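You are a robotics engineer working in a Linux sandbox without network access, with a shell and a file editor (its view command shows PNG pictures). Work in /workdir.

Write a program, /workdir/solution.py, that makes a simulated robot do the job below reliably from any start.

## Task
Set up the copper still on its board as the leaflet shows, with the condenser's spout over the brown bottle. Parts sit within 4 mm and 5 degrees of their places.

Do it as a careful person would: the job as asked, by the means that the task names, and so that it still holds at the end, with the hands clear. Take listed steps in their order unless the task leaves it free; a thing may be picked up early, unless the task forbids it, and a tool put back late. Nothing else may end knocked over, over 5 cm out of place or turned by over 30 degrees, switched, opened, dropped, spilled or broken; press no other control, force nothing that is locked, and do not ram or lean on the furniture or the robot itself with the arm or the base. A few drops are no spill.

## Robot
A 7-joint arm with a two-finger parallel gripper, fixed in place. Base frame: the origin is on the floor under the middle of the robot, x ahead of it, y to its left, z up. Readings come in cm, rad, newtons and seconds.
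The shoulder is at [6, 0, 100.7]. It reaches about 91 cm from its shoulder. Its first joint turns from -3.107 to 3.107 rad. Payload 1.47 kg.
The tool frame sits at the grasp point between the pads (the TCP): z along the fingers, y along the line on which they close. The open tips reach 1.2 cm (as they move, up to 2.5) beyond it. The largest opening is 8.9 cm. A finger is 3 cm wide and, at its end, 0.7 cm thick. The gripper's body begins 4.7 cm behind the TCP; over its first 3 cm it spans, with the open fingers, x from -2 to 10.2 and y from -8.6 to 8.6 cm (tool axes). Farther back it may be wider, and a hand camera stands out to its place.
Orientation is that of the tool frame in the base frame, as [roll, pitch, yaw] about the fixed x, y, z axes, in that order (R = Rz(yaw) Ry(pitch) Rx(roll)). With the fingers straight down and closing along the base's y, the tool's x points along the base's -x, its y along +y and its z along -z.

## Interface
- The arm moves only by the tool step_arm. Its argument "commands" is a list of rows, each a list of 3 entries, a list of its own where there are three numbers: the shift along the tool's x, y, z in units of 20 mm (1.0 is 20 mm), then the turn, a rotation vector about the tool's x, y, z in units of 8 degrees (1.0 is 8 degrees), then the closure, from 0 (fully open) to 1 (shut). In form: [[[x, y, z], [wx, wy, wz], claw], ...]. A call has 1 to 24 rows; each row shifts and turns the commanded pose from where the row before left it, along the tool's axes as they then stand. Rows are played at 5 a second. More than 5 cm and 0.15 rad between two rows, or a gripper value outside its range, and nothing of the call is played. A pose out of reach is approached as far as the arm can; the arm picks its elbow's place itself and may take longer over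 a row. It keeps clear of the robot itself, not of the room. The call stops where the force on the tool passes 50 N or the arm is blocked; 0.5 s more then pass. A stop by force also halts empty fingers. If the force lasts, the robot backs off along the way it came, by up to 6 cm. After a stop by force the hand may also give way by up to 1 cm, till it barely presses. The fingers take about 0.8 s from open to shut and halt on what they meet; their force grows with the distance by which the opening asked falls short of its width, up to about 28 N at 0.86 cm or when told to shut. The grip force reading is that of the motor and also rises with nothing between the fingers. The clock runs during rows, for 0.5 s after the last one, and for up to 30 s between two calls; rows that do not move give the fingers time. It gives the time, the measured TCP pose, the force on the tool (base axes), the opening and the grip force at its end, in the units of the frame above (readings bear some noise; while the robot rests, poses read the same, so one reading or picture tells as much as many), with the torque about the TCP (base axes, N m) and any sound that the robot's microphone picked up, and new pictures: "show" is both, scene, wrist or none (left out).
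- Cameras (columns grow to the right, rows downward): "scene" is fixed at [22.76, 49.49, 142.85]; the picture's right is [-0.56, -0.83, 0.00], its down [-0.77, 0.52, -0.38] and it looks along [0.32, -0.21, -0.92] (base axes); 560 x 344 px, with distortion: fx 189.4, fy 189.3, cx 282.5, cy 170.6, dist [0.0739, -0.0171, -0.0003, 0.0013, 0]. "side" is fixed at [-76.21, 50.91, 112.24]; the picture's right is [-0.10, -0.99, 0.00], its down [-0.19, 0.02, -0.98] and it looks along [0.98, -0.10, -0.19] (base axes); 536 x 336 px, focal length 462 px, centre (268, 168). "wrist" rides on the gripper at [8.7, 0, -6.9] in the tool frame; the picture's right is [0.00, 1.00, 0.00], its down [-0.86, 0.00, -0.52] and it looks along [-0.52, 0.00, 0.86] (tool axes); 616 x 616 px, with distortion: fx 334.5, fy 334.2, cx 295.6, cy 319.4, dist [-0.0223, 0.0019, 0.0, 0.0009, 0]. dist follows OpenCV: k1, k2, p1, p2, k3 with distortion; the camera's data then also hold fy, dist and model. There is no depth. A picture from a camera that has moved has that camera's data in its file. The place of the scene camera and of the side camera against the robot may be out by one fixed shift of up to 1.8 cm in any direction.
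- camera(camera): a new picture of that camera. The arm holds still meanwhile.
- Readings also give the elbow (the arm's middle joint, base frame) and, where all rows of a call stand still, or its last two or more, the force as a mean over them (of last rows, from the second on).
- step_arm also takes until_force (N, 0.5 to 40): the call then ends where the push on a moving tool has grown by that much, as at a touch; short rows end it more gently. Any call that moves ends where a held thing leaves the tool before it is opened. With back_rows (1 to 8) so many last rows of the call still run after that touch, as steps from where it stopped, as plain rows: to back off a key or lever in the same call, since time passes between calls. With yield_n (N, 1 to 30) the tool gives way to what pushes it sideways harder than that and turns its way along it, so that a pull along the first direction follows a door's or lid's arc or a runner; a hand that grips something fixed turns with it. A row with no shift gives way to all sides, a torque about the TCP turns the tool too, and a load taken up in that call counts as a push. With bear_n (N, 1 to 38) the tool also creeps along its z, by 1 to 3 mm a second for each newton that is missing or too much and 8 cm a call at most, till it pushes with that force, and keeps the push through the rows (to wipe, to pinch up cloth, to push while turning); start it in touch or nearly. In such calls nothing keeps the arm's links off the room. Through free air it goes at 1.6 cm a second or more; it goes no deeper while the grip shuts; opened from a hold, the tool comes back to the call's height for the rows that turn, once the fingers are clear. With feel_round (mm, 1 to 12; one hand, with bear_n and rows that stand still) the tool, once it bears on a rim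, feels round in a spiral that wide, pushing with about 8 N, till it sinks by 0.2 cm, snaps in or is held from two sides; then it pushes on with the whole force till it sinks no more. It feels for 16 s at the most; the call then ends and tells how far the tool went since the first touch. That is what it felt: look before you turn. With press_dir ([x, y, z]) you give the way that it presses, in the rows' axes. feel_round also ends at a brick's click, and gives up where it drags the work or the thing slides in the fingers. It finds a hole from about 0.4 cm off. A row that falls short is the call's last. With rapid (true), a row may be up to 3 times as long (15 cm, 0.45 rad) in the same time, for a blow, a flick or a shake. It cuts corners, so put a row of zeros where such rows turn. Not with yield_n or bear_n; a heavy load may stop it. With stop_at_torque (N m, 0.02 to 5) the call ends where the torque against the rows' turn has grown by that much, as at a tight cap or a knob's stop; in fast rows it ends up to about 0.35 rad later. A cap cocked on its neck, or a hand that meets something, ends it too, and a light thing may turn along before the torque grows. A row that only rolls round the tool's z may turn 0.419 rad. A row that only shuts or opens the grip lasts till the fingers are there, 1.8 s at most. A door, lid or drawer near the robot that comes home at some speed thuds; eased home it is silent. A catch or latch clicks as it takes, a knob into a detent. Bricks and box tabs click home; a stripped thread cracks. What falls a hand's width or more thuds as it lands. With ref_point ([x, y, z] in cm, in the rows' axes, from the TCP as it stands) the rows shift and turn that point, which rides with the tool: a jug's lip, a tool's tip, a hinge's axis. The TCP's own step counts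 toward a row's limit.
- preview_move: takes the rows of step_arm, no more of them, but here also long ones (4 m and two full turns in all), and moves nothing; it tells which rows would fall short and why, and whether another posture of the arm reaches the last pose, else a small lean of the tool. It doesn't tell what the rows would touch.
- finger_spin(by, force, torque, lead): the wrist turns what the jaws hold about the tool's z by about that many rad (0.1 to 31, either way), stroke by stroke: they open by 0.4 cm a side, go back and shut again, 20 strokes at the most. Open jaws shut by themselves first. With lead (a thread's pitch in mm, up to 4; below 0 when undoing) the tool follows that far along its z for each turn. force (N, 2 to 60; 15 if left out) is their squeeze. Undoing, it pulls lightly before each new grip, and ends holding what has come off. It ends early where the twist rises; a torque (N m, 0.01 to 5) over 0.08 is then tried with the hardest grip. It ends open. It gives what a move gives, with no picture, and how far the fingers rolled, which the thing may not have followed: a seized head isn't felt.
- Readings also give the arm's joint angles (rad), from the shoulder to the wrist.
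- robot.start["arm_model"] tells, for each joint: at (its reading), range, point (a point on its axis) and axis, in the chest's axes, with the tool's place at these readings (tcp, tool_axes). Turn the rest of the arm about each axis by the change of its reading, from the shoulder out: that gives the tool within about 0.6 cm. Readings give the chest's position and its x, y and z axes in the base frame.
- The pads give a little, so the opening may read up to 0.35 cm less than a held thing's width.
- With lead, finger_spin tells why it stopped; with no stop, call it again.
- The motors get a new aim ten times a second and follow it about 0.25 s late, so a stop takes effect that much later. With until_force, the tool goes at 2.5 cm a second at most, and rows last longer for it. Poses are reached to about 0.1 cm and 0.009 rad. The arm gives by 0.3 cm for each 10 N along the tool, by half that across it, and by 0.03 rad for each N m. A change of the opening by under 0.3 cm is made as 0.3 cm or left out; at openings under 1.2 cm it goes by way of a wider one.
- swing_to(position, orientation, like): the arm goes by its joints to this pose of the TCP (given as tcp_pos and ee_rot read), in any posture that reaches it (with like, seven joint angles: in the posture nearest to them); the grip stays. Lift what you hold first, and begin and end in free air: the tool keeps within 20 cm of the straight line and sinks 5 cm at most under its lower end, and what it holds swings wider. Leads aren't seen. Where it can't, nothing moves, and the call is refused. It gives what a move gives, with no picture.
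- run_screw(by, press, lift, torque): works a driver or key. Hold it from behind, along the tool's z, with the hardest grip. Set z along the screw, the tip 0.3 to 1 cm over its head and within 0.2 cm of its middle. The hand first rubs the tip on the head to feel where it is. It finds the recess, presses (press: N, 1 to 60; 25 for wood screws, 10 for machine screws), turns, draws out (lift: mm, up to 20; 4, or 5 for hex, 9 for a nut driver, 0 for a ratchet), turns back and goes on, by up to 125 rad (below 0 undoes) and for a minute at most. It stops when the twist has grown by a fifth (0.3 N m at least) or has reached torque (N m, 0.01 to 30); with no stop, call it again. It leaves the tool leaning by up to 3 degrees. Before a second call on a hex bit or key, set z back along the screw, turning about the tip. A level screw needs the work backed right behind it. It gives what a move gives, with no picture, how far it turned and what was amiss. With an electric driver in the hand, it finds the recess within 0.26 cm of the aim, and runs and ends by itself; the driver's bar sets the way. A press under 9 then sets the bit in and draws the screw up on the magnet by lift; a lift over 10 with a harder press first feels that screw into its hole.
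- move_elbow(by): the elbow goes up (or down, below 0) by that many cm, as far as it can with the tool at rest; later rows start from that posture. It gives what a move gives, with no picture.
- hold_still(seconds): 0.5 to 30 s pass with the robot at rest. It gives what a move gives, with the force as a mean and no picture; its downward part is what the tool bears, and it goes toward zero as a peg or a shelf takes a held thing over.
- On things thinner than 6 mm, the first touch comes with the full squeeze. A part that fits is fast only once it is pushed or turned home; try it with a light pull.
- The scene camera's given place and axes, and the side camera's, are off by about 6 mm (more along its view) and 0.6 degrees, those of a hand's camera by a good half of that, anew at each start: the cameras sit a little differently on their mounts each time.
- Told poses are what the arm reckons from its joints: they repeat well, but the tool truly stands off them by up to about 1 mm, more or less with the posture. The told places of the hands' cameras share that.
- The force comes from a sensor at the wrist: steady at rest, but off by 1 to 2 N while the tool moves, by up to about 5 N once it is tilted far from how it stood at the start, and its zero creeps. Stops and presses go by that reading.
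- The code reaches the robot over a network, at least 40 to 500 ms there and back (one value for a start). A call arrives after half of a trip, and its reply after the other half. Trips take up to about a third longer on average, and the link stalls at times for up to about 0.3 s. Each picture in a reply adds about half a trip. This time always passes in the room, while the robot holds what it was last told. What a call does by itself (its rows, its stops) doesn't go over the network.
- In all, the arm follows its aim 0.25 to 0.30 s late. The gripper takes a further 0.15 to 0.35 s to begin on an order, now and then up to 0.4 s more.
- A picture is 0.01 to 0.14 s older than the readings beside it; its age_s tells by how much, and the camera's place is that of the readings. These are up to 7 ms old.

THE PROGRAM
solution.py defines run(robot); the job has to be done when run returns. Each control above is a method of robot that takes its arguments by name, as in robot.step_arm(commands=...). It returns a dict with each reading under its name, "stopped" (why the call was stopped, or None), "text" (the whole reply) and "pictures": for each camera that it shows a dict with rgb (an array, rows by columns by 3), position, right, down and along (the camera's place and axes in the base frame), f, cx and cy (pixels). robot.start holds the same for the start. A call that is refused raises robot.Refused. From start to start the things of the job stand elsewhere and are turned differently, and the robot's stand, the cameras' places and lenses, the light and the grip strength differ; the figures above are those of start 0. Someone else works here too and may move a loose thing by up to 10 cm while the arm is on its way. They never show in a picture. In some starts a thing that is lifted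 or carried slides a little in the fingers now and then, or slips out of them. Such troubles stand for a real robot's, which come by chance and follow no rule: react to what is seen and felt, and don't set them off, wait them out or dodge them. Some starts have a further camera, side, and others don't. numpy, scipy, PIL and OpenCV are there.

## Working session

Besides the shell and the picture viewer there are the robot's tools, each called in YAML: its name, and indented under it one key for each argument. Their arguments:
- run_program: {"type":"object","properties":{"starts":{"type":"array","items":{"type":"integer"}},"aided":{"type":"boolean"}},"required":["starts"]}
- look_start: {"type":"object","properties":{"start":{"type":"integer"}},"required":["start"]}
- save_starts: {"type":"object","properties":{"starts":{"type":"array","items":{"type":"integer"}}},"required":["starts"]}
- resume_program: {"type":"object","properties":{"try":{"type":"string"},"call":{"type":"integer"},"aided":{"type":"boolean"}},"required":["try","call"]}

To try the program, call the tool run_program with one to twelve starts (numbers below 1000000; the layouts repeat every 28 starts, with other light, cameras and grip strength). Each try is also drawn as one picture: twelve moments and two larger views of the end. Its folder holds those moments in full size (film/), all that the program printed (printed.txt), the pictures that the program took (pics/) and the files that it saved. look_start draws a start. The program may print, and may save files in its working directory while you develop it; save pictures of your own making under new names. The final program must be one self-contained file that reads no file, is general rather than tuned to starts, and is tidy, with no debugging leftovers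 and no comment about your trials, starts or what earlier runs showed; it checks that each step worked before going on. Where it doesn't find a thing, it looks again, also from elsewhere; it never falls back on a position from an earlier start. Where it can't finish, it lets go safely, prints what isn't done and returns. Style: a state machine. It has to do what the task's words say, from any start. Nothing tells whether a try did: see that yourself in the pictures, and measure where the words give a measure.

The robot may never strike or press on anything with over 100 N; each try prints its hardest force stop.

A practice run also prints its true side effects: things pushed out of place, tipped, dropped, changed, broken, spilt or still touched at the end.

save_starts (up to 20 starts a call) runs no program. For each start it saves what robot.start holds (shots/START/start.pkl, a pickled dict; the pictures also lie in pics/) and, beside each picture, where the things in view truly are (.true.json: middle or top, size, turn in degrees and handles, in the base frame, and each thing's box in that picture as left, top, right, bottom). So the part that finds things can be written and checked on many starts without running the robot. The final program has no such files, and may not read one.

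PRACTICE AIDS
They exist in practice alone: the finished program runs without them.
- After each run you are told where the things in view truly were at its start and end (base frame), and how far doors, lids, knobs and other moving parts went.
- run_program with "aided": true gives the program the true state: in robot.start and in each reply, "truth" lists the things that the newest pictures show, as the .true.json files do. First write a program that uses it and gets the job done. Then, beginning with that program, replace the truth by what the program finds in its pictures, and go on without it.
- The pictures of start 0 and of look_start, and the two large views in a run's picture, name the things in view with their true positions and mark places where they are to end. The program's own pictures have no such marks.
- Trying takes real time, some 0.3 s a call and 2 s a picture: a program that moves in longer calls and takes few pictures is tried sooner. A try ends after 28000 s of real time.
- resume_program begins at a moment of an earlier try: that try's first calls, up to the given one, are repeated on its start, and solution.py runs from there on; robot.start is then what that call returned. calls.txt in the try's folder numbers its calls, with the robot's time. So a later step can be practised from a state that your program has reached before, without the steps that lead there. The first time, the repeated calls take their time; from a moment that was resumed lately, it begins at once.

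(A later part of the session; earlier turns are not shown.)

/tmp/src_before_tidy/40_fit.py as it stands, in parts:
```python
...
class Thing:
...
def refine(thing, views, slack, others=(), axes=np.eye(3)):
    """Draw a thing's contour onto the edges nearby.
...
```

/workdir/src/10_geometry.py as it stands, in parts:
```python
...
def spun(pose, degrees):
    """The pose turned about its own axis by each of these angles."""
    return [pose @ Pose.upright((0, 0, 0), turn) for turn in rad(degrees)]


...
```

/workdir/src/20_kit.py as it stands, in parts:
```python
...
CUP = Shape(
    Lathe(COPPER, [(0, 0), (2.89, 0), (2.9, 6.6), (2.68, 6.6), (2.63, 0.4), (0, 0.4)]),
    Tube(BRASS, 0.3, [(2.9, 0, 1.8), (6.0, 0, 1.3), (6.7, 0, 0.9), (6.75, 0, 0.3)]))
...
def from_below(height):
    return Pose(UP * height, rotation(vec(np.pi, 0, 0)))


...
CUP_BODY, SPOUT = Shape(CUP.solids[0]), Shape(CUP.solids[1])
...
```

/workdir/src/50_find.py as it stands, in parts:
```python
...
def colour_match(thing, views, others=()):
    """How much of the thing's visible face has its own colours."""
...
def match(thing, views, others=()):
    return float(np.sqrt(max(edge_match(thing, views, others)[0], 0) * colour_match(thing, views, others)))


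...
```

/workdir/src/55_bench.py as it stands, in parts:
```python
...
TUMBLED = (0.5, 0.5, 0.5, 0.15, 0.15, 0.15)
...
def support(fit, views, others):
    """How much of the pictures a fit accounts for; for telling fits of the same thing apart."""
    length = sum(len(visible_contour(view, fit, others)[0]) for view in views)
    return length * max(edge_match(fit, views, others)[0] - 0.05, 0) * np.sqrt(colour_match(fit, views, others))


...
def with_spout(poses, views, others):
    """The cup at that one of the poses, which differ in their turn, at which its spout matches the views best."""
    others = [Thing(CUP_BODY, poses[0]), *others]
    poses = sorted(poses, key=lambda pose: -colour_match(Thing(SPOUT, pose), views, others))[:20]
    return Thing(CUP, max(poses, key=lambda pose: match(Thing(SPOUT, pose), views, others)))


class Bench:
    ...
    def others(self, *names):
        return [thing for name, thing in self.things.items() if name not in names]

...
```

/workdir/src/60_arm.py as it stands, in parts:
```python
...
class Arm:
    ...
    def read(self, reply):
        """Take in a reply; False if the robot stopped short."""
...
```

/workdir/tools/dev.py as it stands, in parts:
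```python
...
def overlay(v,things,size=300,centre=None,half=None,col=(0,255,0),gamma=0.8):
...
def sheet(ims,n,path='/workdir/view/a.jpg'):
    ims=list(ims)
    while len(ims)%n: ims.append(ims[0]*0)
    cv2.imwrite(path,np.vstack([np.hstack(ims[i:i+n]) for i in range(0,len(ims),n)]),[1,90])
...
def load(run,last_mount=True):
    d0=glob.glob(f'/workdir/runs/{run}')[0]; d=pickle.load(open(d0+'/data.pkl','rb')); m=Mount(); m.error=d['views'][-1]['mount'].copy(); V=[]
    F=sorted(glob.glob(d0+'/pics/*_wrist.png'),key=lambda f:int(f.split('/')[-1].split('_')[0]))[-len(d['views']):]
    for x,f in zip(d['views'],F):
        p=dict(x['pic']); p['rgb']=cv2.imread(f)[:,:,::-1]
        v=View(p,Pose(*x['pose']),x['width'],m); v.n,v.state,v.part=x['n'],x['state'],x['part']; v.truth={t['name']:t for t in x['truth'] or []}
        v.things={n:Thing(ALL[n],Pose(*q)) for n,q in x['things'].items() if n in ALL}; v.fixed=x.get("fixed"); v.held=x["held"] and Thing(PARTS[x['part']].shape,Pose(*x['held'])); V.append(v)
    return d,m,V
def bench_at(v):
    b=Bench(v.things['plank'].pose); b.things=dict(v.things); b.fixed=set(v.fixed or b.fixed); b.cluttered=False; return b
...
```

run_program:
  starts: [1013,1014,1015,1016,1017,1018,1019,1020,1021,1022,1023,1024]
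  aided: true

```text
start 1013: the program ran to its end; ended at 623 s after 332 calls; force stops 0; side effects: none; picture: runs/031_start1013/film.png
truly, at the start (base frame, cm): spirit burner middle [46.2, 66.8, 75.1], turned -9.0 degrees; stove ring middle [28.2, 60.0, 75.8], turned -45.0 degrees; copper pot middle [18.8, 51.9, 76.9], turned 143.0 degrees; herb sieve middle [32.1, 45.0, 74.8], turned 153.0 degrees; herb column middle [41.3, 60.5, 75.6], turned -48.0 degrees; onion head middle [36.2, 71.2, 76.6], turned 0.0 degrees; receiver bottle middle [50.2, 27.2, 76.6], turned 133.0 degrees; condenser cup middle [56.5, 16.8, 76.3], turned -17.0 degrees; cooling coil middle [64.1, 23.6, 77.5], turned -103.0 degrees; swan neck pipe middle [37.4, 30.2, 79.7], turned -45.0 degrees; dial thermometer middle [56.2, 28.7, 74.8], turned -48.0 degrees
truly, at the end (base frame, cm): spirit burner middle [43.4, 46.3, 76.7], turned -89.0 degrees; stove ring middle [43.4, 46.3, 77.4], turned -45.0 degrees; copper pot middle [43.5, 46.2, 83.3], turned 143.0 degrees; herb sieve middle [43.4, 46.2, 86.8], turned 173.0 degrees; herb column middle [43.4, 46.2, 88.8], turned -39.0 degrees; onion head middle [43.4, 46.2, 94.0], turned 0.0 degrees; receiver bottle middle [56.3, 33.4, 78.2], turned -158.0 degrees; condenser cup middle [53.0, 36.7, 86.0], turned -45.0 degrees; cooling coil middle [51.5, 38.2, 87.6], turned -93.0 degrees; swan neck pipe middle [47.5, 42.2, 96.4], turned -45.0 degrees; dial thermometer middle [44.6, 45.2, 102.1], turned -74.0 degrees
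truly, parts that move: kettle lid turns from 0 (shut) to 82 (open) degrees: -0 at the start, -0 to -0 on the way, -0 at the end; kettle switch turns from 0 (shut) to 14 (open) degrees: 0 at the start, 0 to 0 on the way, 0 at the end
The still is set up.

start 1014: the program ran to its end; ended at 1101 s after 537 calls; force stops 0; side effects: none; picture: runs/031_start1014/film.png
truly, at the start (base frame, cm): spirit burner middle [27.2, 49.8, 75.1], turned -113.0 degrees; stove ring middle [26.8, 66.0, 75.8], turned -39.0 degrees; copper pot middle [17.9, 57.5, 76.9], turned -42.0 degrees; herb sieve middle [41.3, 66.0, 74.8], turned -118.0 degrees; herb column middle [32.6, 56.7, 75.6], turned 35.0 degrees; onion head middle [36.1, 75.7, 76.6], turned -34.0 degrees; receiver bottle middle [62.8, 31.9, 76.6], turned 41.0 degrees; condenser cup middle [53.5, 26.7, 76.3], turned 157.0 degrees; cooling coil middle [70.6, 26.2, 77.5], turned 163.0 degrees; swan neck pipe middle [37.4, 37.3, 79.7], turned -45.0 degrees; dial thermometer middle [43.3, 42.4, 74.8], turned 126.0 degrees
truly, at the end (base frame, cm): spirit burner middle [43.4, 53.3, 76.7], turned -113.0 degrees; stove ring middle [43.4, 53.3, 77.4], turned -39.0 degrees; copper pot middle [43.4, 53.3, 83.3], turned -41.0 degrees; herb sieve middle [43.4, 53.3, 86.8], turned -119.0 degrees; herb column middle [43.4, 53.3, 88.8], turned 5.0 degrees; onion head middle [43.4, 53.3, 94.0], turned -74.0 degrees; receiver bottle middle [56.3, 40.4, 78.2], turned 21.0 degrees; condenser cup middle [50.0, 46.5, 86.0], turned 141.0 degrees; cooling coil middle [70.6, 26.2, 77.5], turned 163.0 degrees; swan neck pipe middle [37.4, 37.3, 79.7], turned -45.0 degrees; dial thermometer middle [43.3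, 42.4, 74.8], turned 126.0 degrees
truly, parts that move: kettle lid turns from 0 (shut) to 82 (open) degrees: -0 at the start, -0 to -0 on the way, -0 at the end; kettle switch turns from 0 (shut) to 14 (open) degrees: 0 at the start, 0 to 0 on the way, 0 at the end
Not in place: cup, coil, pipe, thermometer. Reason: the cup doesn't get to its place.

start 1015: the program ran to its end; ended at 567 s after 318 calls; force stops 0; side effects: none; picture: runs/031_start1015/film.png
truly, at the start (base frame, cm): spirit burner middle [29.6, 35.9, 75.1], turned -46.0 degrees; stove ring middle [25.3, 55.2, 75.8], turned 40.0 degrees; copper pot middle [17.3, 44.0, 76.9], turned -1.0 degrees; herb sieve middle [45.0, 49.9, 74.8], turned 33.0 degrees; herb column middle [43.2, 58.4, 75.6], turned 136.0 degrees; onion head middle [32.5, 63.1, 76.6], turned 18.0 degrees; receiver bottle middle [64.2, 17.0, 76.6], turned -3.0 degrees; condenser cup middle [58.1, 4.9, 76.3], turned 81.0 degrees; cooling coil middle [40.9, 29.1, 77.5], turned 103.0 degrees; swan neck pipe middle [37.4, 23.1, 79.7], turned -45.0 degrees; dial thermometer middle [49.8, 19.7, 74.8], turned 23.0 degrees; still leaflet middle [67.2, 34.0, 87.5], turned -44.0 degrees
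truly, at the end (base frame, cm): spirit burner middle [43.3, 39.1, 76.7], turned -31.0 degrees; stove ring middle [43.4, 39.2, 77.4], turned 40.0 degrees; copper pot middle [43.3, 39.1, 83.3], turned -1.0 degrees; herb sieve middle [43.2, 39.2, 86.8], turned -17.0 degrees; herb column middle [43.3, 39.1, 88.8], turned 136.0 degrees; onion head middle [43.3, 39.1, 94.0], turned -22.0 degrees; receiver bottle middle [56.3, 26.2, 78.2], turned -23.0 degrees; condenser cup middle [53.0, 29.5, 86.0], turned -45.0 degrees; cooling coil middle [51.7, 31.1, 87.6], turned 103.0 degrees; swan neck pipe middle [47.5, 35.0, 96.4], turned -43.0 degrees; dial thermometer middle [44.4, 38.0, 102.1], turned 28.0 degrees
truly, parts that move: kettle lid turns from 0 (shut) to 82 (open) degrees: -0 at the start, -0 to -0 on the way, -0 at the end; kettle switch turns from 0 (shut) to 14 (open) degrees: 0 at the start, 0 to 0 on the way, 0 at the end
The still is set up.

start 1016: the program ran to its end; ended at 574 s after 311 calls; force stops 0; side effects: none; picture: runs/031_start1016/film.png
truly, at the start (base frame, cm): spirit burner middle [27.4, 30.6, 75.1], turned 105.0 degrees; stove ring middle [23.2, 51.2, 75.8], turned -38.0 degrees; copper pot middle [11.9, 42.4, 76.9], turned -11.0 degrees; herb sieve middle [22.0, 36.0, 74.8], turned -53.0 degrees; herb column middle [43.5, 50.5, 75.6], turned -26.0 degrees; onion head middle [31.9, 58.2, 76.6], turned -146.0 degrees; receiver bottle middle [53.4, 11.9, 76.6], turned -60.0 degrees; condenser cup middle [56.1, 0.6, 76.3], turned -130.0 degrees; cooling coil middle [37.9, 23.5, 77.5], turned -62.0 degrees; swan neck pipe middle [33.8, 19.6, 79.7], turned -45.0 degrees; dial thermometer middle [50.1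, 16.5, 74.8], turned -123.0 degrees; still leaflet middle [62.6, 31.2, 87.5], turned -48.0 degrees
truly, at the end (base frame, cm): spirit burner middle [39.9, 35.6, 76.7], turned 105.0 degrees; stove ring middle [39.9, 35.6, 77.4], turned -38.0 degrees; copper pot middle [39.9, 35.6, 83.3], turned -21.0 degrees; herb sieve middle [39.9, 35.6, 86.8], turned -22.0 degrees; herb column middle [39.9, 35.6, 88.8], turned 14.0 degrees; onion head middle [39.8, 35.7, 94.0], turned 155.0 degrees; receiver bottle middle [52.7, 22.6, 78.2], turned -80.0 degrees; condenser cup middle [49.5, 26.1, 86.0], turned -45.0 degrees; cooling coil middle [47.9, 27.5, 87.6], turned -62.0 degrees; swan neck pipe middle [43.9, 31.6, 96.4], turned -45.0 degrees; dial thermometer middle [40.9, 34.7, 102.1], turned -128.0 degrees; still leaflet middle [62.6, 31.2, 87.5], turned -48.0 degrees
truly, parts that move: kettle switch turns from 0 (shut) to 14 (open) degrees: 0 at the start, 0 to 0 on the way, 0 at the end
The still is set up.

start 1017: the program ran to its end; ended at 539 s after 311 calls; force stops 0; side effects: none; picture: runs/031_start1017/film.png
truly, at the start (base frame, cm): spirit burner middle [17.6, 40.6, 75.1], turned -111.0 degrees; stove ring middle [15.1, 58.5, 75.8], turned -156.0 degrees; copper pot middle [9.1, 47.2, 76.9], turned -45.0 degrees; herb sieve middle [24.7, 52.7, 74.8], turned -78.0 degrees; herb column middle [34.4, 58.5, 75.6], turned -75.0 degrees; onion head middle [25.2, 65.6, 76.6], turned -40.0 degrees; receiver bottle middle [39.9, 21.4, 76.6], turned 80.0 degrees; condenser cup middle [49.6, 11.1, 76.3], turned 127.0 degrees; cooling coil middle [54.0, 23.2, 77.5], turned -91.0 degrees; swan neck pipe middle [26.8, 26.7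, 79.7], turned -45.0 degrees; dial thermometer middle [31.8, 31.7, 74.8], turned 144.0 degrees
truly, at the end (base frame, cm): spirit burner middle [32.7, 42.7, 76.7], turned -111.0 degrees; stove ring middle [32.7, 42.7, 77.4], turned -156.0 degrees; copper pot middle [32.7, 42.6, 83.3], turned -45.0 degrees; herb sieve middle [32.7, 42.7, 86.8], turned -78.0 degrees; herb column middle [32.7, 42.6, 88.8], turned -66.0 degrees; onion head middle [32.7, 42.7, 94.0], turned -90.0 degrees; receiver bottle middle [45.7, 29.7, 78.2], turned 20.0 degrees; condenser cup middle [42.3, 33.1, 86.0], turned -45.0 degrees; cooling coil middle [40.9, 34.6, 87.6], turned -91.0 degrees; swan neck pipe middle [36.7, 38.6, 96.4], turned -45.0 degrees; dial thermometer middle [33.6, 41.6, 102.1], turned 150.0 degrees; still leaflet middle [57.2, 38.2, 87.5], turned -44.0 degrees
truly, parts that move: kettle lid turns from 0 (shut) to 82 (open) degrees: -0 at the start, -0 to -0 on the way, -0 at the end; kettle switch turns from 0 (shut) to 14 (open) degrees: 0 at the start, 0 to 0 on the way, 0 at the end
The still is set up.

start 1018: the program ran to its end; ended at 569 s after 311 calls; force stops 0; side effects: none; picture: runs/031_start1018/film.png
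truly, at the start (base frame, cm): spirit burner middle [19.8, 41.4, 75.1], turned 49.0 degrees; stove ring middle [9.5, 66.4, 75.8], turned -47.0 degrees; copper pot middle [5.8, 50.8, 76.9], turned -26.0 degrees; herb sieve middle [23.8, 62.4, 74.8], turned -162.0 degrees; herb column middle [26.7, 71.9, 75.6], turned 130.0 degrees; onion head middle [17.2, 75.0, 76.6], turned -44.0 degrees; receiver bottle middle [30.8, 33.0, 76.6], turned -44.0 degrees; condenser cup middle [37.7, 13.1, 76.3], turned 166.0 degrees; cooling coil middle [46.1, 23.2, 77.5], turned -106.0 degrees; swan neck pipe middle [19.7, 33.8, 79.7], turned -45.0 degrees; dial thermometer middle [41.5, 31.8, 74.8], turned -71.0 degrees
truly, at the end (base frame, cm): spirit burner middle [25.6, 49.8, 76.7], turned 79.0 degrees; stove ring middle [25.7, 49.8, 77.4], turned -47.0 degrees; copper pot middle [25.7, 49.8, 83.3], turned -26.0 degrees; herb sieve middle [25.7, 49.7, 86.8], turned -162.0 degrees; herb column middle [25.6, 49.8, 88.8], turned 50.0 degrees; onion head middle [25.7, 49.8, 94.0], turned -96.0 degrees; receiver bottle middle [38.5, 36.8, 78.2], turned -14.0 degrees; condenser cup middle [35.3, 40.1, 86.0], turned -45.0 degrees; cooling coil middle [33.8, 41.6, 87.6], turned -106.0 degrees; swan neck pipe middle [29.8, 45.7, 96.4], turned -45.0 degrees; dial thermometer middle [26.8, 48.7, 102.1], turned 13.0 degrees; still leaflet middle [48.1, 46.4, 87.5], turned -45.0 degrees
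truly, parts that move: kettle lid turns from 0 (shut) to 82 (open) degrees: -0 at the start, -0 to -0 on the way, -0 at the end; kettle switch turns from 0 (shut) to 14 (open) degrees: 0 at the start, 0 to 0 on the way, 0 at the end
The still is set up.

start 1019: the program ran to its end; ended at 578 s after 325 calls; force stops 0; side effects: none; picture: runs/031_start1019/film.png
truly, at the start (base frame, cm): spirit burner middle [16.6, 41.4, 75.1], turned -78.0 degrees; stove ring middle [18.4, 63.8, 75.8], turned -44.0 degrees; copper pot middle [9.3, 52.2, 76.9], turned -154.0 degrees; herb sieve middle [31.4, 37.2, 74.8], turned 62.0 degrees; herb column middle [34.7, 61.5, 75.6], turned 20.0 degrees; onion head middle [29.5, 71.1, 76.6], turned -125.0 degrees; receiver bottle middle [53.3, 28.0, 76.6], turned 161.0 degrees; condenser cup middle [40.6, 27.9, 76.3], turned -64.0 degrees; cooling coil middle [51.1, 19.7, 77.5], turned -89.0 degrees; swan neck pipe middle [26.8, 33.8, 79.7], turned -45.0 degrees; dial thermometer middle [40.2, 17.2, 74.8], turned 143.0 degrees
truly, at the end (base frame, cm): spirit burner middle [32.7, 49.8, 76.7], turned -78.0 degrees; stove ring middle [32.8, 49.7, 77.4], turned -32.0 degrees; copper pot middle [32.7, 49.7, 83.3], turned -154.0 degrees; herb sieve middle [32.7, 49.6, 86.8], turned 62.0 degrees; herb column middle [32.7, 49.7, 88.8], turned -20.0 degrees; onion head middle [32.7, 49.8, 94.0], turned -144.0 degrees; receiver bottle middle [45.7, 36.7, 78.2], turned 111.0 degrees; condenser cup middle [42.4, 40.1, 86.0], turned -45.0 degrees; cooling coil middle [40.9, 41.7, 87.6], turned -89.0 degrees; swan neck pipe middle [36.8, 45.7, 96.4], turned -45.0 degrees; dial thermometer middle [33.8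, 48.7, 102.1], turned 148.0 degrees
truly, parts that move: kettle lid turns from 0 (shut) to 82 (open) degrees: -0 at the start, -0 to -0 on the way, -0 at the end; kettle switch turns from 0 (shut) to 14 (open) degrees: 0 at the start, 0 to 0 on the way, 0 at the end
The still is set up.

start 1020: the program ran to its end; ended at 559 s after 313 calls; force stops 0; side effects: none; picture: runs/031_start1020/film.png
truly, at the start (base frame, cm): spirit burner middle [31.9, 29.6, 75.1], turned 121.0 degrees; stove ring middle [24.9, 48.4, 75.8], turned -46.0 degrees; copper pot middle [16.7, 40.7, 76.9], turned -43.0 degrees; herb sieve middle [25.3, 34.5, 74.8], turned -14.0 degrees; herb column middle [42.9, 49.8, 75.6], turned 174.0 degrees; onion head middle [31.2, 60.3, 76.6], turned -41.0 degrees; receiver bottle middle [66.6, 7.5, 76.6], turned 105.0 degrees; condenser cup middle [49.7, 8.8, 76.3], turned 148.0 degrees; cooling coil middle [58.7, 13.7, 77.5], turned -140.0 degrees; swan neck pipe middle [33.8, 19.6, 79.7], turned -45.0 degrees; dial thermometer middle [39.4, 23.7, 74.8], turned 88.0 degrees; still leaflet middle [63.7, 31.3, 87.5], turned -44.0 degrees
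truly, at the end (base frame, cm): spirit burner middle [39.9, 35.6, 76.7], turned 150.0 degrees; stove ring middle [39.9, 35.7, 77.4], turned -46.0 degrees; copper pot middle [39.9, 35.6, 83.3], turned -43.0 degrees; herb sieve middle [39.9, 35.6, 86.8], turned 16.0 degrees; herb column middle [39.8, 35.6, 88.8], turned -136.0 degrees; onion head middle [39.8, 35.6, 94.0], turned -112.0 degrees; receiver bottle middle [52.8, 22.7, 78.2], turned -45.0 degrees; condenser cup middle [49.4, 26.0, 86.0], turned -46.0 degrees; cooling coil middle [48.1, 27.5, 87.6], turned -140.0 degrees; swan neck pipe middle [44.0, 31.6, 96.4], turned -45.0 degrees; dial thermometer middle [40.8, 34.6, 102.1], turned 54.0 degrees
truly, parts that move: kettle lid turns from 0 (shut) to 82 (open) degrees: -0 at the start, -0 to -0 on the way, -0 at the end; kettle switch turns from 0 (shut) to 14 (open) degrees: 0 at the start, 0 to 0 on the way, 0 at the end
The still is set up.

start 1021: the program ran to its end; ended at 558 s after 307 calls; force stops 0; side effects: none; picture: runs/031_start1021/film.png
truly, at the start (base frame, cm): spirit burner middle [32.0, 5.5, 75.1], turned 36.0 degrees; stove ring middle [48.6, 18.1, 75.8], turned -89.0 degrees; copper pot middle [32.8, 19.4, 76.9], turned 180.0 degrees; herb sieve middle [39.9, 9.5, 74.8], turned -89.0 degrees; herb column middle [56.5, 7.7, 75.6], turned 17.0 degrees; onion head middle [59.7, 16.9, 76.6], turned -86.0 degrees; receiver bottle middle [44.7, -30.9, 76.6], turned -7.0 degrees; condenser cup middle [34.6, -35.8, 76.3], turned -172.0 degrees; cooling coil middle [36.2, -26.3, 77.5], turned -130.0 degrees; swan neck pipe middle [32.8, -10.1, 79.7], turned -90.0 degrees; dial thermometer middle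 [41.8, 1.1, 74.8], turned -30.0 degrees; still leaflet middle [62.0, -23.0, 87.5], turned -90.0 degrees
truly, at the end (base frame, cm): spirit burner middle [48.3, -2.9, 76.7], turned 36.0 degrees; stove ring middle [48.4, -3.0, 77.4], turned -109.0 degrees; copper pot middle [48.3, -3.0, 83.3], turned -176.0 degrees; herb sieve middle [48.4, -3.0, 86.8], turned -69.0 degrees; herb column middle [48.2, -2.9, 88.8], turned 7.0 degrees; onion head middle [48.1, -2.9, 94.0], turned -158.0 degrees; receiver bottle middle [48.3, -21.3, 78.2], turned -7.0 degrees; condenser cup middle [48.4, -16.5, 86.0], turned -89.0 degrees; cooling coil middle [48.4, -14.3, 87.6], turned -130.0 degrees; swan neck pipe middle [48.2, -8.6, 96.4], turned -89.0 degrees; dial thermometer middle [48.2, -4.3, 102.1], turned -128.0 degrees; still leaflet middle [62.0, -23.0, 87.5], turned -90.0 degrees
truly, parts that move: kettle lid turns from 0 (shut) to 82 (open) degrees: -0 at the start, -0 to -0 on the way, -0 at the end
The still is set up.

start 1022: the program ran to its end; ended at 596 s after 301 calls; force stops 0; side effects: none; picture: runs/031_start1022/film.png
truly, at the start (base frame, cm): spirit burner middle [20.2, 63.8, 75.1], turned -138.0 degrees; stove ring middle [10.8, 68.5, 75.8], turned 28.0 degrees; copper pot middle [3.1, 55.9, 76.9], turned 61.0 degrees; herb sieve middle [14.3, 48.7, 74.8], turned -137.0 degrees; herb column middle [30.4, 68.1, 75.6], turned -133.0 degrees; onion head middle [21.0, 74.4, 76.6], turned -46.0 degrees; receiver bottle middle [36.3, 26.9, 76.6], turned -57.0 degrees; condenser cup middle [43.9, 17.6, 76.3], turned -5.0 degrees; cooling coil middle [49.9, 31.6, 77.5], turned -96.0 degrees; swan neck pipe middle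 [23.2, 37.3, 79.7], turned -45.0 degrees; dial thermometer middle [29.5, 41.5, 74.8], turned -126.0 degrees; still leaflet middle [52.2, 50.5, 87.5], turned -46.0 degrees
truly, at the end (base frame, cm): spirit burner middle [29.2, 53.2, 76.7], turned -138.0 degrees; stove ring middle [29.2, 53.2, 77.4], turned 29.0 degrees; copper pot middle [29.3, 53.3, 83.3], turned 61.0 degrees; herb sieve middle [29.2, 53.3, 86.8], turned -137.0 degrees; herb column middle [29.2, 53.3, 88.8], turned -93.0 degrees; onion head middle [29.2, 53.3, 94.0], turned -66.0 degrees; receiver bottle middle [42.1, 40.4, 78.2], turned -37.0 degrees; condenser cup middle [38.8, 43.8, 86.0], turned -45.0 degrees; cooling coil middle [37.4, 45.2, 87.6], turned -96.0 degrees; swan neck pipe middle [33.3, 49.2, 96.4], turned -45.0 degrees; dial thermometer middle [30.3, 52.3, 102.1], turned -131.0 degrees
truly, parts that move: kettle lid turns from 0 (shut) to 82 (open) degrees: -0 at the start, -0 to -0 on the way, -0 at the end; kettle switch turns from 0 (shut) to 14 (open) degrees: 0 at the start, 0 to 0 on the way, 0 at the end
The still is set up.

start 1023: the program ran to its end; ended at 655 s after 307 calls; force stops 0; side effects: none; picture: runs/031_start1023/film.png
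truly, at the start (base frame, cm): spirit burner middle [39.6, 4.1, 75.1], turned 85.0 degrees; stove ring middle [47.3, 27.5, 75.8], turned -90.0 degrees; copper pot middle [34.4, 28.6, 76.9], turned -142.0 degrees; herb sieve middle [45.5, 18.5, 74.8], turned 94.0 degrees; herb column middle [56.5, 15.9, 75.6], turned 37.0 degrees; onion head middle [59.8, 31.7, 76.6], turned 175.0 degrees; receiver bottle middle [49.1, -33.5, 76.6], turned -58.0 degrees; condenser cup middle [38.8, -20.5, 76.3], turned 12.0 degrees; cooling coil middle [34.8, -30.1, 77.5], turned -27.0 degrees; swan neck pipe middle [32.8, -0.1, 79.7], turned -90.0 degrees; dial thermometer middle [39.3, 15.3, 74.8], turned -126.0 degrees; still leaflet middle [62.7, -13.0, 87.5], turned -90.0 degrees
truly, at the end (base frame, cm): spirit burner middle [48.3, 7.1, 76.7], turned 114.0 degrees; stove ring middle [48.4, 7.1, 77.4], turned -90.0 degrees; copper pot middle [48.3, 7.1, 83.3], turned -141.0 degrees; herb sieve middle [48.4, 7.0, 86.8], turned 93.0 degrees; herb column middle [48.2, 7.1, 88.8], turned 36.0 degrees; onion head middle [48.2, 7.0, 94.0], turned 115.0 degrees; receiver bottle middle [48.3, -11.2, 78.2], turned 162.0 degrees; condenser cup middle [48.4, -6.7, 86.0], turned -89.0 degrees; cooling coil middle [48.4, -4.6, 87.6], turned -27.0 degrees; swan neck pipe middle [48.3, 1.1, 96.4], turned -89.0 degrees; dial thermometer middle [48.2, 5.4, 102.1], turned -125.0 degrees; still leaflet middle [62.7, -13.0, 87.5], turned -90.0 degrees
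truly, parts that move: kettle lid turns from 0 (shut) to 82 (open) degrees: -0 at the start, -0 to -0 on the way, -0 at the end; kettle switch turns from 0 (shut) to 14 (open) degrees: 0 at the start, 0 to 0 on the way, 0 at the end
The still is set up.

start 1024: the program ran to its end; ended at 561 s after 313 calls; force stops 0; side effects: none; picture: runs/031_start1024/film.png
truly, at the start (base frame, cm): spirit burner middle [20.9, 43.7, 75.1], turned -55.0 degrees; stove ring middle [23.6, 61.2, 75.8], turned -134.0 degrees; copper pot middle [31.6, 51.2, 76.9], turned 124.0 degrees; herb sieve middle [38.7, 38.1, 74.8], turned 158.0 degrees; herb column middle [45.1, 63.4, 75.6], turned 124.0 degrees; onion head middle [34.7, 68.0, 76.6], turned 72.0 degrees; receiver bottle middle [71.6, 19.6, 76.6], turned 164.0 degrees; condenser cup middle [61.0, 16.6, 76.3], turned 35.0 degrees; cooling coil middle [50.0, 24.2, 77.5], turned 29.0 degrees; swan neck pipe middle [37.4, 30.2, 79.7], turned -45.0 degrees; dial thermometer middle [46.5, 32.8, 74.8], turned 98.0 degrees; still leaflet middle [67.6, 42.2, 87.5], turned -45.0 degrees
truly, at the end (base frame, cm): spirit burner middle [43.3, 46.3, 76.7], turned -54.0 degrees; stove ring middle [43.4, 46.3, 77.4], turned -134.0 degrees; copper pot middle [43.4, 46.1, 83.3], turned 124.0 degrees; herb sieve middle [43.5, 46.0, 86.8], turned 158.0 degrees; herb column middle [43.5, 46.0, 88.8], turned 123.0 degrees; onion head middle [43.5, 46.0, 94.0], turned 22.0 degrees; receiver bottle middle [56.3, 33.2, 78.2], turned 13.0 degrees; condenser cup middle [52.9, 36.6, 86.0], turned -45.0 degrees; cooling coil middle [51.5, 37.9, 87.6], turned 30.0 degrees; swan neck pipe middle [47.5, 41.9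, 96.4], turned -45.0 degrees; dial thermometer middle [44.4, 45.0, 102.1], turned 142.0 degrees
truly, parts that move: kettle lid turns from 0 (shut) to 82 (open) degrees: -0 at the start, -0 to -0 on the way, -0 at the end; kettle switch turns from 0 (shut) to 14 (open) degrees: 0 at the start, 0 to 0 on the way, 0 at the end; top sink unit drawer slides from 0 (shut) to 475 (open) mm: 0 at the start, 0 to 0 on the way, 0 at the end
The still is set up.
```

```bash
cd /workdir; grep -v swing runs/031_start1014/log.txt | grep -A62 -m1 "approach cup" | cut -c1-190; python tools/brief.py 031 6 | grep -v "^== 031_start1014"| cut -c1-170
```

```text
 196   402s choose    cpu  0.2 -> approach cup h0 t0 hand [-51.   0.  -0.]
 202   412s approach  cpu  0.9 -> reach cup lean 0 err [0.11 0.06 0.05] tilt 0 yaw 0 at [-10.79 -20.55   0.  ]
 205   419s reach     cpu  0.5 -> grasp cup lean 0 err [0.11 0.07 0.05] tilt 0 yaw 0 at [-10.79 -20.55   0.  ]
 207   423s grasp     cpu  0.0 -> lift w 5.75
 208   424s lift      cpu  0.0 -> carry 
    #209 step_arm until None off [ 1.82 -3.95 -4.55] F [-0.4  0.  -0.1] w 4.64 foot 8.23 | stopped in row 10: the held thing left the tool; the commanded pose is now the measured one
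 209   428s carry     cpu  0.4 -> dropped 
 210   429s dropped   cpu  0.0 -> look_again  missing ['cup']
 218   444s look_again cpu  1.8 -> identify 
 218   444s identify  cpu  6.2 -> choose missing [] fallen [('thermometer', 6), ('cup', 91)]
 218   444s choose    cpu  2.0 -> approach cup PARK>0 h0 t70 hand [142. -21.  -0.]
 226   470s approach  cpu  2.8 -> reach cup lean 90 err [ 2.54 -2.1   5.47] tilt 90 yaw 179 at [-10.41 -27.52   2.92]
 229   477s reach     cpu  0.6 -> grasp cup lean 90 err [ 2.52 -2.1   5.48] tilt 90 yaw 180 at [-10.43 -27.51   2.93]
 231   482s grasp     cpu  0.0 -> lift w 6.08
 232   484s lift      cpu  0.0 -> put_down 
    #239 step_arm until 4.0 off [ 0.07 -0.    0.78] F [ 0.  -0.6  0.9] w 5.75 foot -0.21 | stopped in row 18: touch; the commanded pose now lies on the row's line, as far along as the tool g
 239   505s put_down  cpu  1.7 -> release 
 241   508s release   cpu  0.0 -> check 
 249   523s check     cpu  3.0 -> choose cup lean 0 err [-0.01  0.03  0.05] tilt 180 yaw -90 at [-17.3   19.85   0.  ]
 249   523s choose    cpu  0.2 -> approach cup h0 t10 hand [68. 10. -0.]
 254   533s approach  cpu  1.4 -> reach cup lean 0 err [0.03 0.02 0.05] tilt 180 yaw -87 at [-17.29  19.82   0.  ]
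 257   540s reach     cpu  0.5 -> grasp cup lean 0 err [0.01 0.02 0.05] tilt 180 yaw -87 at [-17.29  19.83   0.  ]
 259   544s grasp     cpu  0.0 -> lift w 5.72
 260   546s lift      cpu  0.0 -> carry 
 267   558s carry     cpu  1.9 -> align 
 267   558s align     cpu  0.3 -> seat cup lean 0 err [-0.1   0.03  0.03] tilt 180 yaw -88 | stand lean 0 
    #272 step_arm until 7.0 off [0.02 0.03 0.59] F [ 0.2 -0.5  1. ] w 5.72 foot 9.69 | stopped in row 24: touch; the commanded pose now lies on the row's line, as far along as the tool got
 272   571s seat      cpu  0.2 -> release off [ 0.02  0.03 -0.01]
 274   575s release   cpu  0.0 -> check 
 281   588s check     cpu  2.0 -> choose cup lean 0 err [0.05 0.08 0.05] tilt 180 yaw -98 at [ 0.04 -4.19  9.7 ]
 281   588s choose    cpu  0.2 -> approach cup h0 t10 hand [75. 10. -0.]
 285   595s approach  cpu  0.9 -> reach cup lean 0 err [0.02 0.16 0.05] tilt 180 yaw -104 at [ 0.07 -4.11  9.7 ]
 288   602s reach     cpu  0.3 -> grasp cup lean 0 err [0.02 0.15 0.05] tilt 180 yaw -104 at [ 0.07 -4.12  9.7 ]
 290   606s grasp     cpu  0.0 -> lift w 5.75
 291   608s lift      cpu  0.0 -> carry 
 296   614s carry     cpu  0.5 -> align 
 296   614s align     cpu  0.3 -> seat cup lean 0 err [-0.03  0.07  0.15] tilt 180 yaw -104 | stand lean 0 
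    #301 step_arm until 7.0 off [0.05 0.04 0.62] F [ 0.2 -0.7  0.7] w 5.75 foot 9.72 | stopped in row 24: touch; the commanded pose now lies on the row's line, as far along as the tool got
 301   627s seat      cpu  0.2 -> release off [0.05 0.04 0.02]
 303   630s release   cpu  0.0 -> check 
 311   646s check     cpu  2.0 -> choose cup lean 0 err [-0.    0.11  0.05] tilt 180 yaw -114 at [ 0.02 -4.2   9.7 ]
 311   646s choose    cpu  0.2 -> approach cup h0 t10 hand [75. 10. -0.]
 315   653s approach  cpu  0.9 -> reach cup lean 0 err [0.01 0.17 0.05] tilt 180 yaw -120 at [ 0.06 -4.18  9.7 ]
 318   660s reach     cpu  0.3 -> grasp cup lean 0 err [0.01 0.16 0.05] tilt 180 yaw -119 at [ 0.06 -4.18  9.7 ]
 320   664s grasp     cpu  0.0 -> lift w 5.72
 321   666s lift      cpu  0.0 -> carry 
 326   672s carry     cpu  0.6 -> align 
 326   672s align     cpu  0.5 -> seat cup lean 0 err [-0.03  0.11  0.09] tilt 180 yaw -119 | stand lean 0 
    #331 step_arm until 7.0 off [-0.02  0.09  0.58] F [-0.5 -0.8  1.3] w 5.72 foot 9.68 | stopped in row 24: touch; the commanded pose now lies on the row's line, as far along as the tool go
 331   685s seat      cpu  0.3 -> release off [-0.02  0.09 -0.02]
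 333   689s release   cpu  0.0 -> check 
 341   704s check     cpu  3.0 -> choose cup lean 0 err [0.04 0.08 0.05] tilt 180 yaw -129 at [ 0.   -4.12  9.7 ]
 341   704s choose    cpu  0.2 -> approach cup h0 t10 hand [75. 10. -0.]
 345   712s approach  cpu  1.3 -> reach cup lean 0 err [0.03 0.16 0.05] tilt 180 yaw -134 at [ 0.05 -4.06  9.7 ]
 348   719s reach     cpu  0.5 -> grasp cup lean 0 err [0.02 0.14 0.05] tilt 180 yaw -134 at [ 0.03 -4.07  9.7 ]
 350   723s grasp     cpu  0.0 -> lift w 5.75
 351   725s lift      cpu  0.0 -> carry 
 356   731s carry     cpu  0.6 -> align 
 356   731s align     cpu  0.5 -> seat cup lean 0 err [-0.08  0.15  0.11] tilt 180 yaw -134 | stand lean 0 
    #361 step_arm until 7.0 off [0.07 0.06 0.64] F [-0.5 -0.6  1.3] w 5.75 foot 9.74 | stopped in row 23: touch; the commanded pose now lies on the row's line, as far along as the tool got
 361   744s seat      cpu  0.3 -> release off [0.07 0.06 0.04]
 363   748s release   cpu  0.0 -> check 
 371   763s check     cpu  3.1 -> choose cup lean 0 err [0.01 0.09 0.05] tilt 180 yaw -144 at [ 0.03 -4.24  9.7 ]
== 031_start1013 calls 332 t 623 swings 14 The still is set up.
40 burner align>seat refit [ 0.1   0.03 -0.21] burner lean 1 err [ 0.05 -0.03  0.08] tilt 0 yaw 54
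64 bottle align>seat refit [-0.14  0.04 -0.03] bottle lean 0 err [ 0.09 -0.15 -0.05] tilt 0 yaw -87
#154 off [-0.01 -0.05 -0.07] F [ 0.  -0.3 -0.6] w 4.56 foot 8.25 | the held thing left the tool
22  identify>choose missing [] fallen [('thermometer', 6)]
#209 off [ 1.82 -3.95 -4.55] F [-0.4  0.  -0.1] w 4.64 foot 8.23 | the held thing left the tool
218 cup identify>choose missing [] fallen [('thermometer', 6), ('cup', 91)]
218 cup choose>approach cup PARK>0 h0 t70 hand [142. -21.  -0.]
#239 until 4.0 off [ 0.07 -0.    0.78] F [ 0.  -0.6  0.9] w 5.75 foot -0.21 | touch
#526 until 4.0 off [-0.11 -0.17  1.27] F [-0.3 -0.4  1.7] w 7.4  | touch
== 031_start1015 calls 318 t 567 swings 15 The still is set up.
28 burner approach>look_again  missing ['burner']
222 cup align>seat refit [ 0.1  -0.01 -0.03] cup lean 1 err [-0.03 -0.    0.02] tilt 0 yaw 0
== 031_start1016 calls 311 t 574 swings 18 The still is set up.
66 bottle align>seat refit [-0.09 -0.06 -0.08] bottle lean 0 err [-0.06  0.16 -0.02] tilt 0 yaw 104
296 thermometer align>seat refit [ 0.02  0.01 -0.17] thermometer lean 0 err [0.01 0.06 0.12] tilt 0 yaw 168
== 031_start1017 calls 311 t 539 swings 13 The still is set up.
== 031_start1018 calls 311 t 569 swings 13 The still is set up.
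279 thermometer approach>choose thermometer lean 16 err [-0.52  0.91 -0.06] tilt 0 yaw 118 at [ -1.23 -15.47   0.02]
== 031_start1019 calls 325 t 578 swings 15 The still is set up.
78 stove approach>look_again  missing ['stove']
== 031_start1020 calls 313 t 559 swings 13 The still is set up.
== 031_start1021 calls 307 t 558 swings 15 The still is set up.
180 head align>seat refit [-0.28 -0.01  0.57] head lean 0 err [0.06 0.04 0.22] tilt 1 yaw 87
== 031_start1022 calls 301 t 596 swings 10 The still is set up.
== 031_start1023 calls 307 t 655 swings 17 The still is set up.
== 031_start1024 calls 313 t 561 swings 12 The still is set up.
```

```bash
cd /workdir; cat > /tmp/d30.py <<'E'
exec(open('/workdir/tools/dev.py').read())
d,m,V=load('031_start1014')
ims=[]
for lo,hi,k in ((210,218,226),(219,229,229),(241,249,254),(274,281,285)):
    vs=[v for v in V if lo<=v.n<=hi]; ref=[v for v in V if v.n<=k][-1]; b=bench_at(ref); cup=b.things['cup']; o=b.others('cup')
    for name,pose in (('as is',cup.pose),('flipped',cup.pose@from_below(6.6))):
        body=refine(Thing(CUP_BODY,pose),vs,TUMBLED,o); c=with_spout(spun(body.pose,np.arange(0,360,3)),vs,o); sp=Thing(SPOUT,c.pose); ob=[Thing(CUP_BODY,c.pose)]+o
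        print(lo,len(vs),name,'body match %.2f sup %.0f'%(match(body,vs,o),support(body,vs,o)),'cup match %.2f sup %.0f'%(match(c,vs,o),support(c,vs,o)),'spout match %.2f col %.2f sup %.1f'%(match(sp,vs,ob),colour_match(sp,vs,ob),support(sp,vs,ob)))
    ims+=[overlay(v,[(CUP,cup.pose)],250) for v in vs[:4]]+[np.zeros((250,250,3),np.uint8)]*(4-len(vs[:4]))
sheet(ims,4)
E
python /tmp/d30.py
```

```text
210 3 as is body match 0.59 sup 149 cup match 0.55 sup 141 spout match 0.05 col 0.06 sup 0.0
210 3 flipped body match 0.58 sup 109 cup match 0.57 sup 132 spout match 0.46 col 0.73 sup 18.5
219 4 as is body match 0.52 sup 160 cup match 0.50 sup 159 spout match 0.07 col 0.13 sup 0.0
219 4 flipped body match 0.54 sup 115 cup match 0.52 sup 132 spout match 0.40 col 0.77 sup 14.5
241 4 as is body match 0.51 sup 210 cup match 0.47 sup 205 spout match 0.10 col 0.14 sup 0.8
241 4 flipped body match 0.57 sup 159 cup match 0.54 sup 183 spout match 0.42 col 0.60 sup 24.2
274 4 as is body match 0.47 sup 139 cup match 0.44 sup 140 spout match 0.18 col 0.32 sup 3.1
274 4 flipped body match 0.57 sup 107 cup match 0.53 sup 123 spout match 0.36 col 0.64 sup 16.3
```

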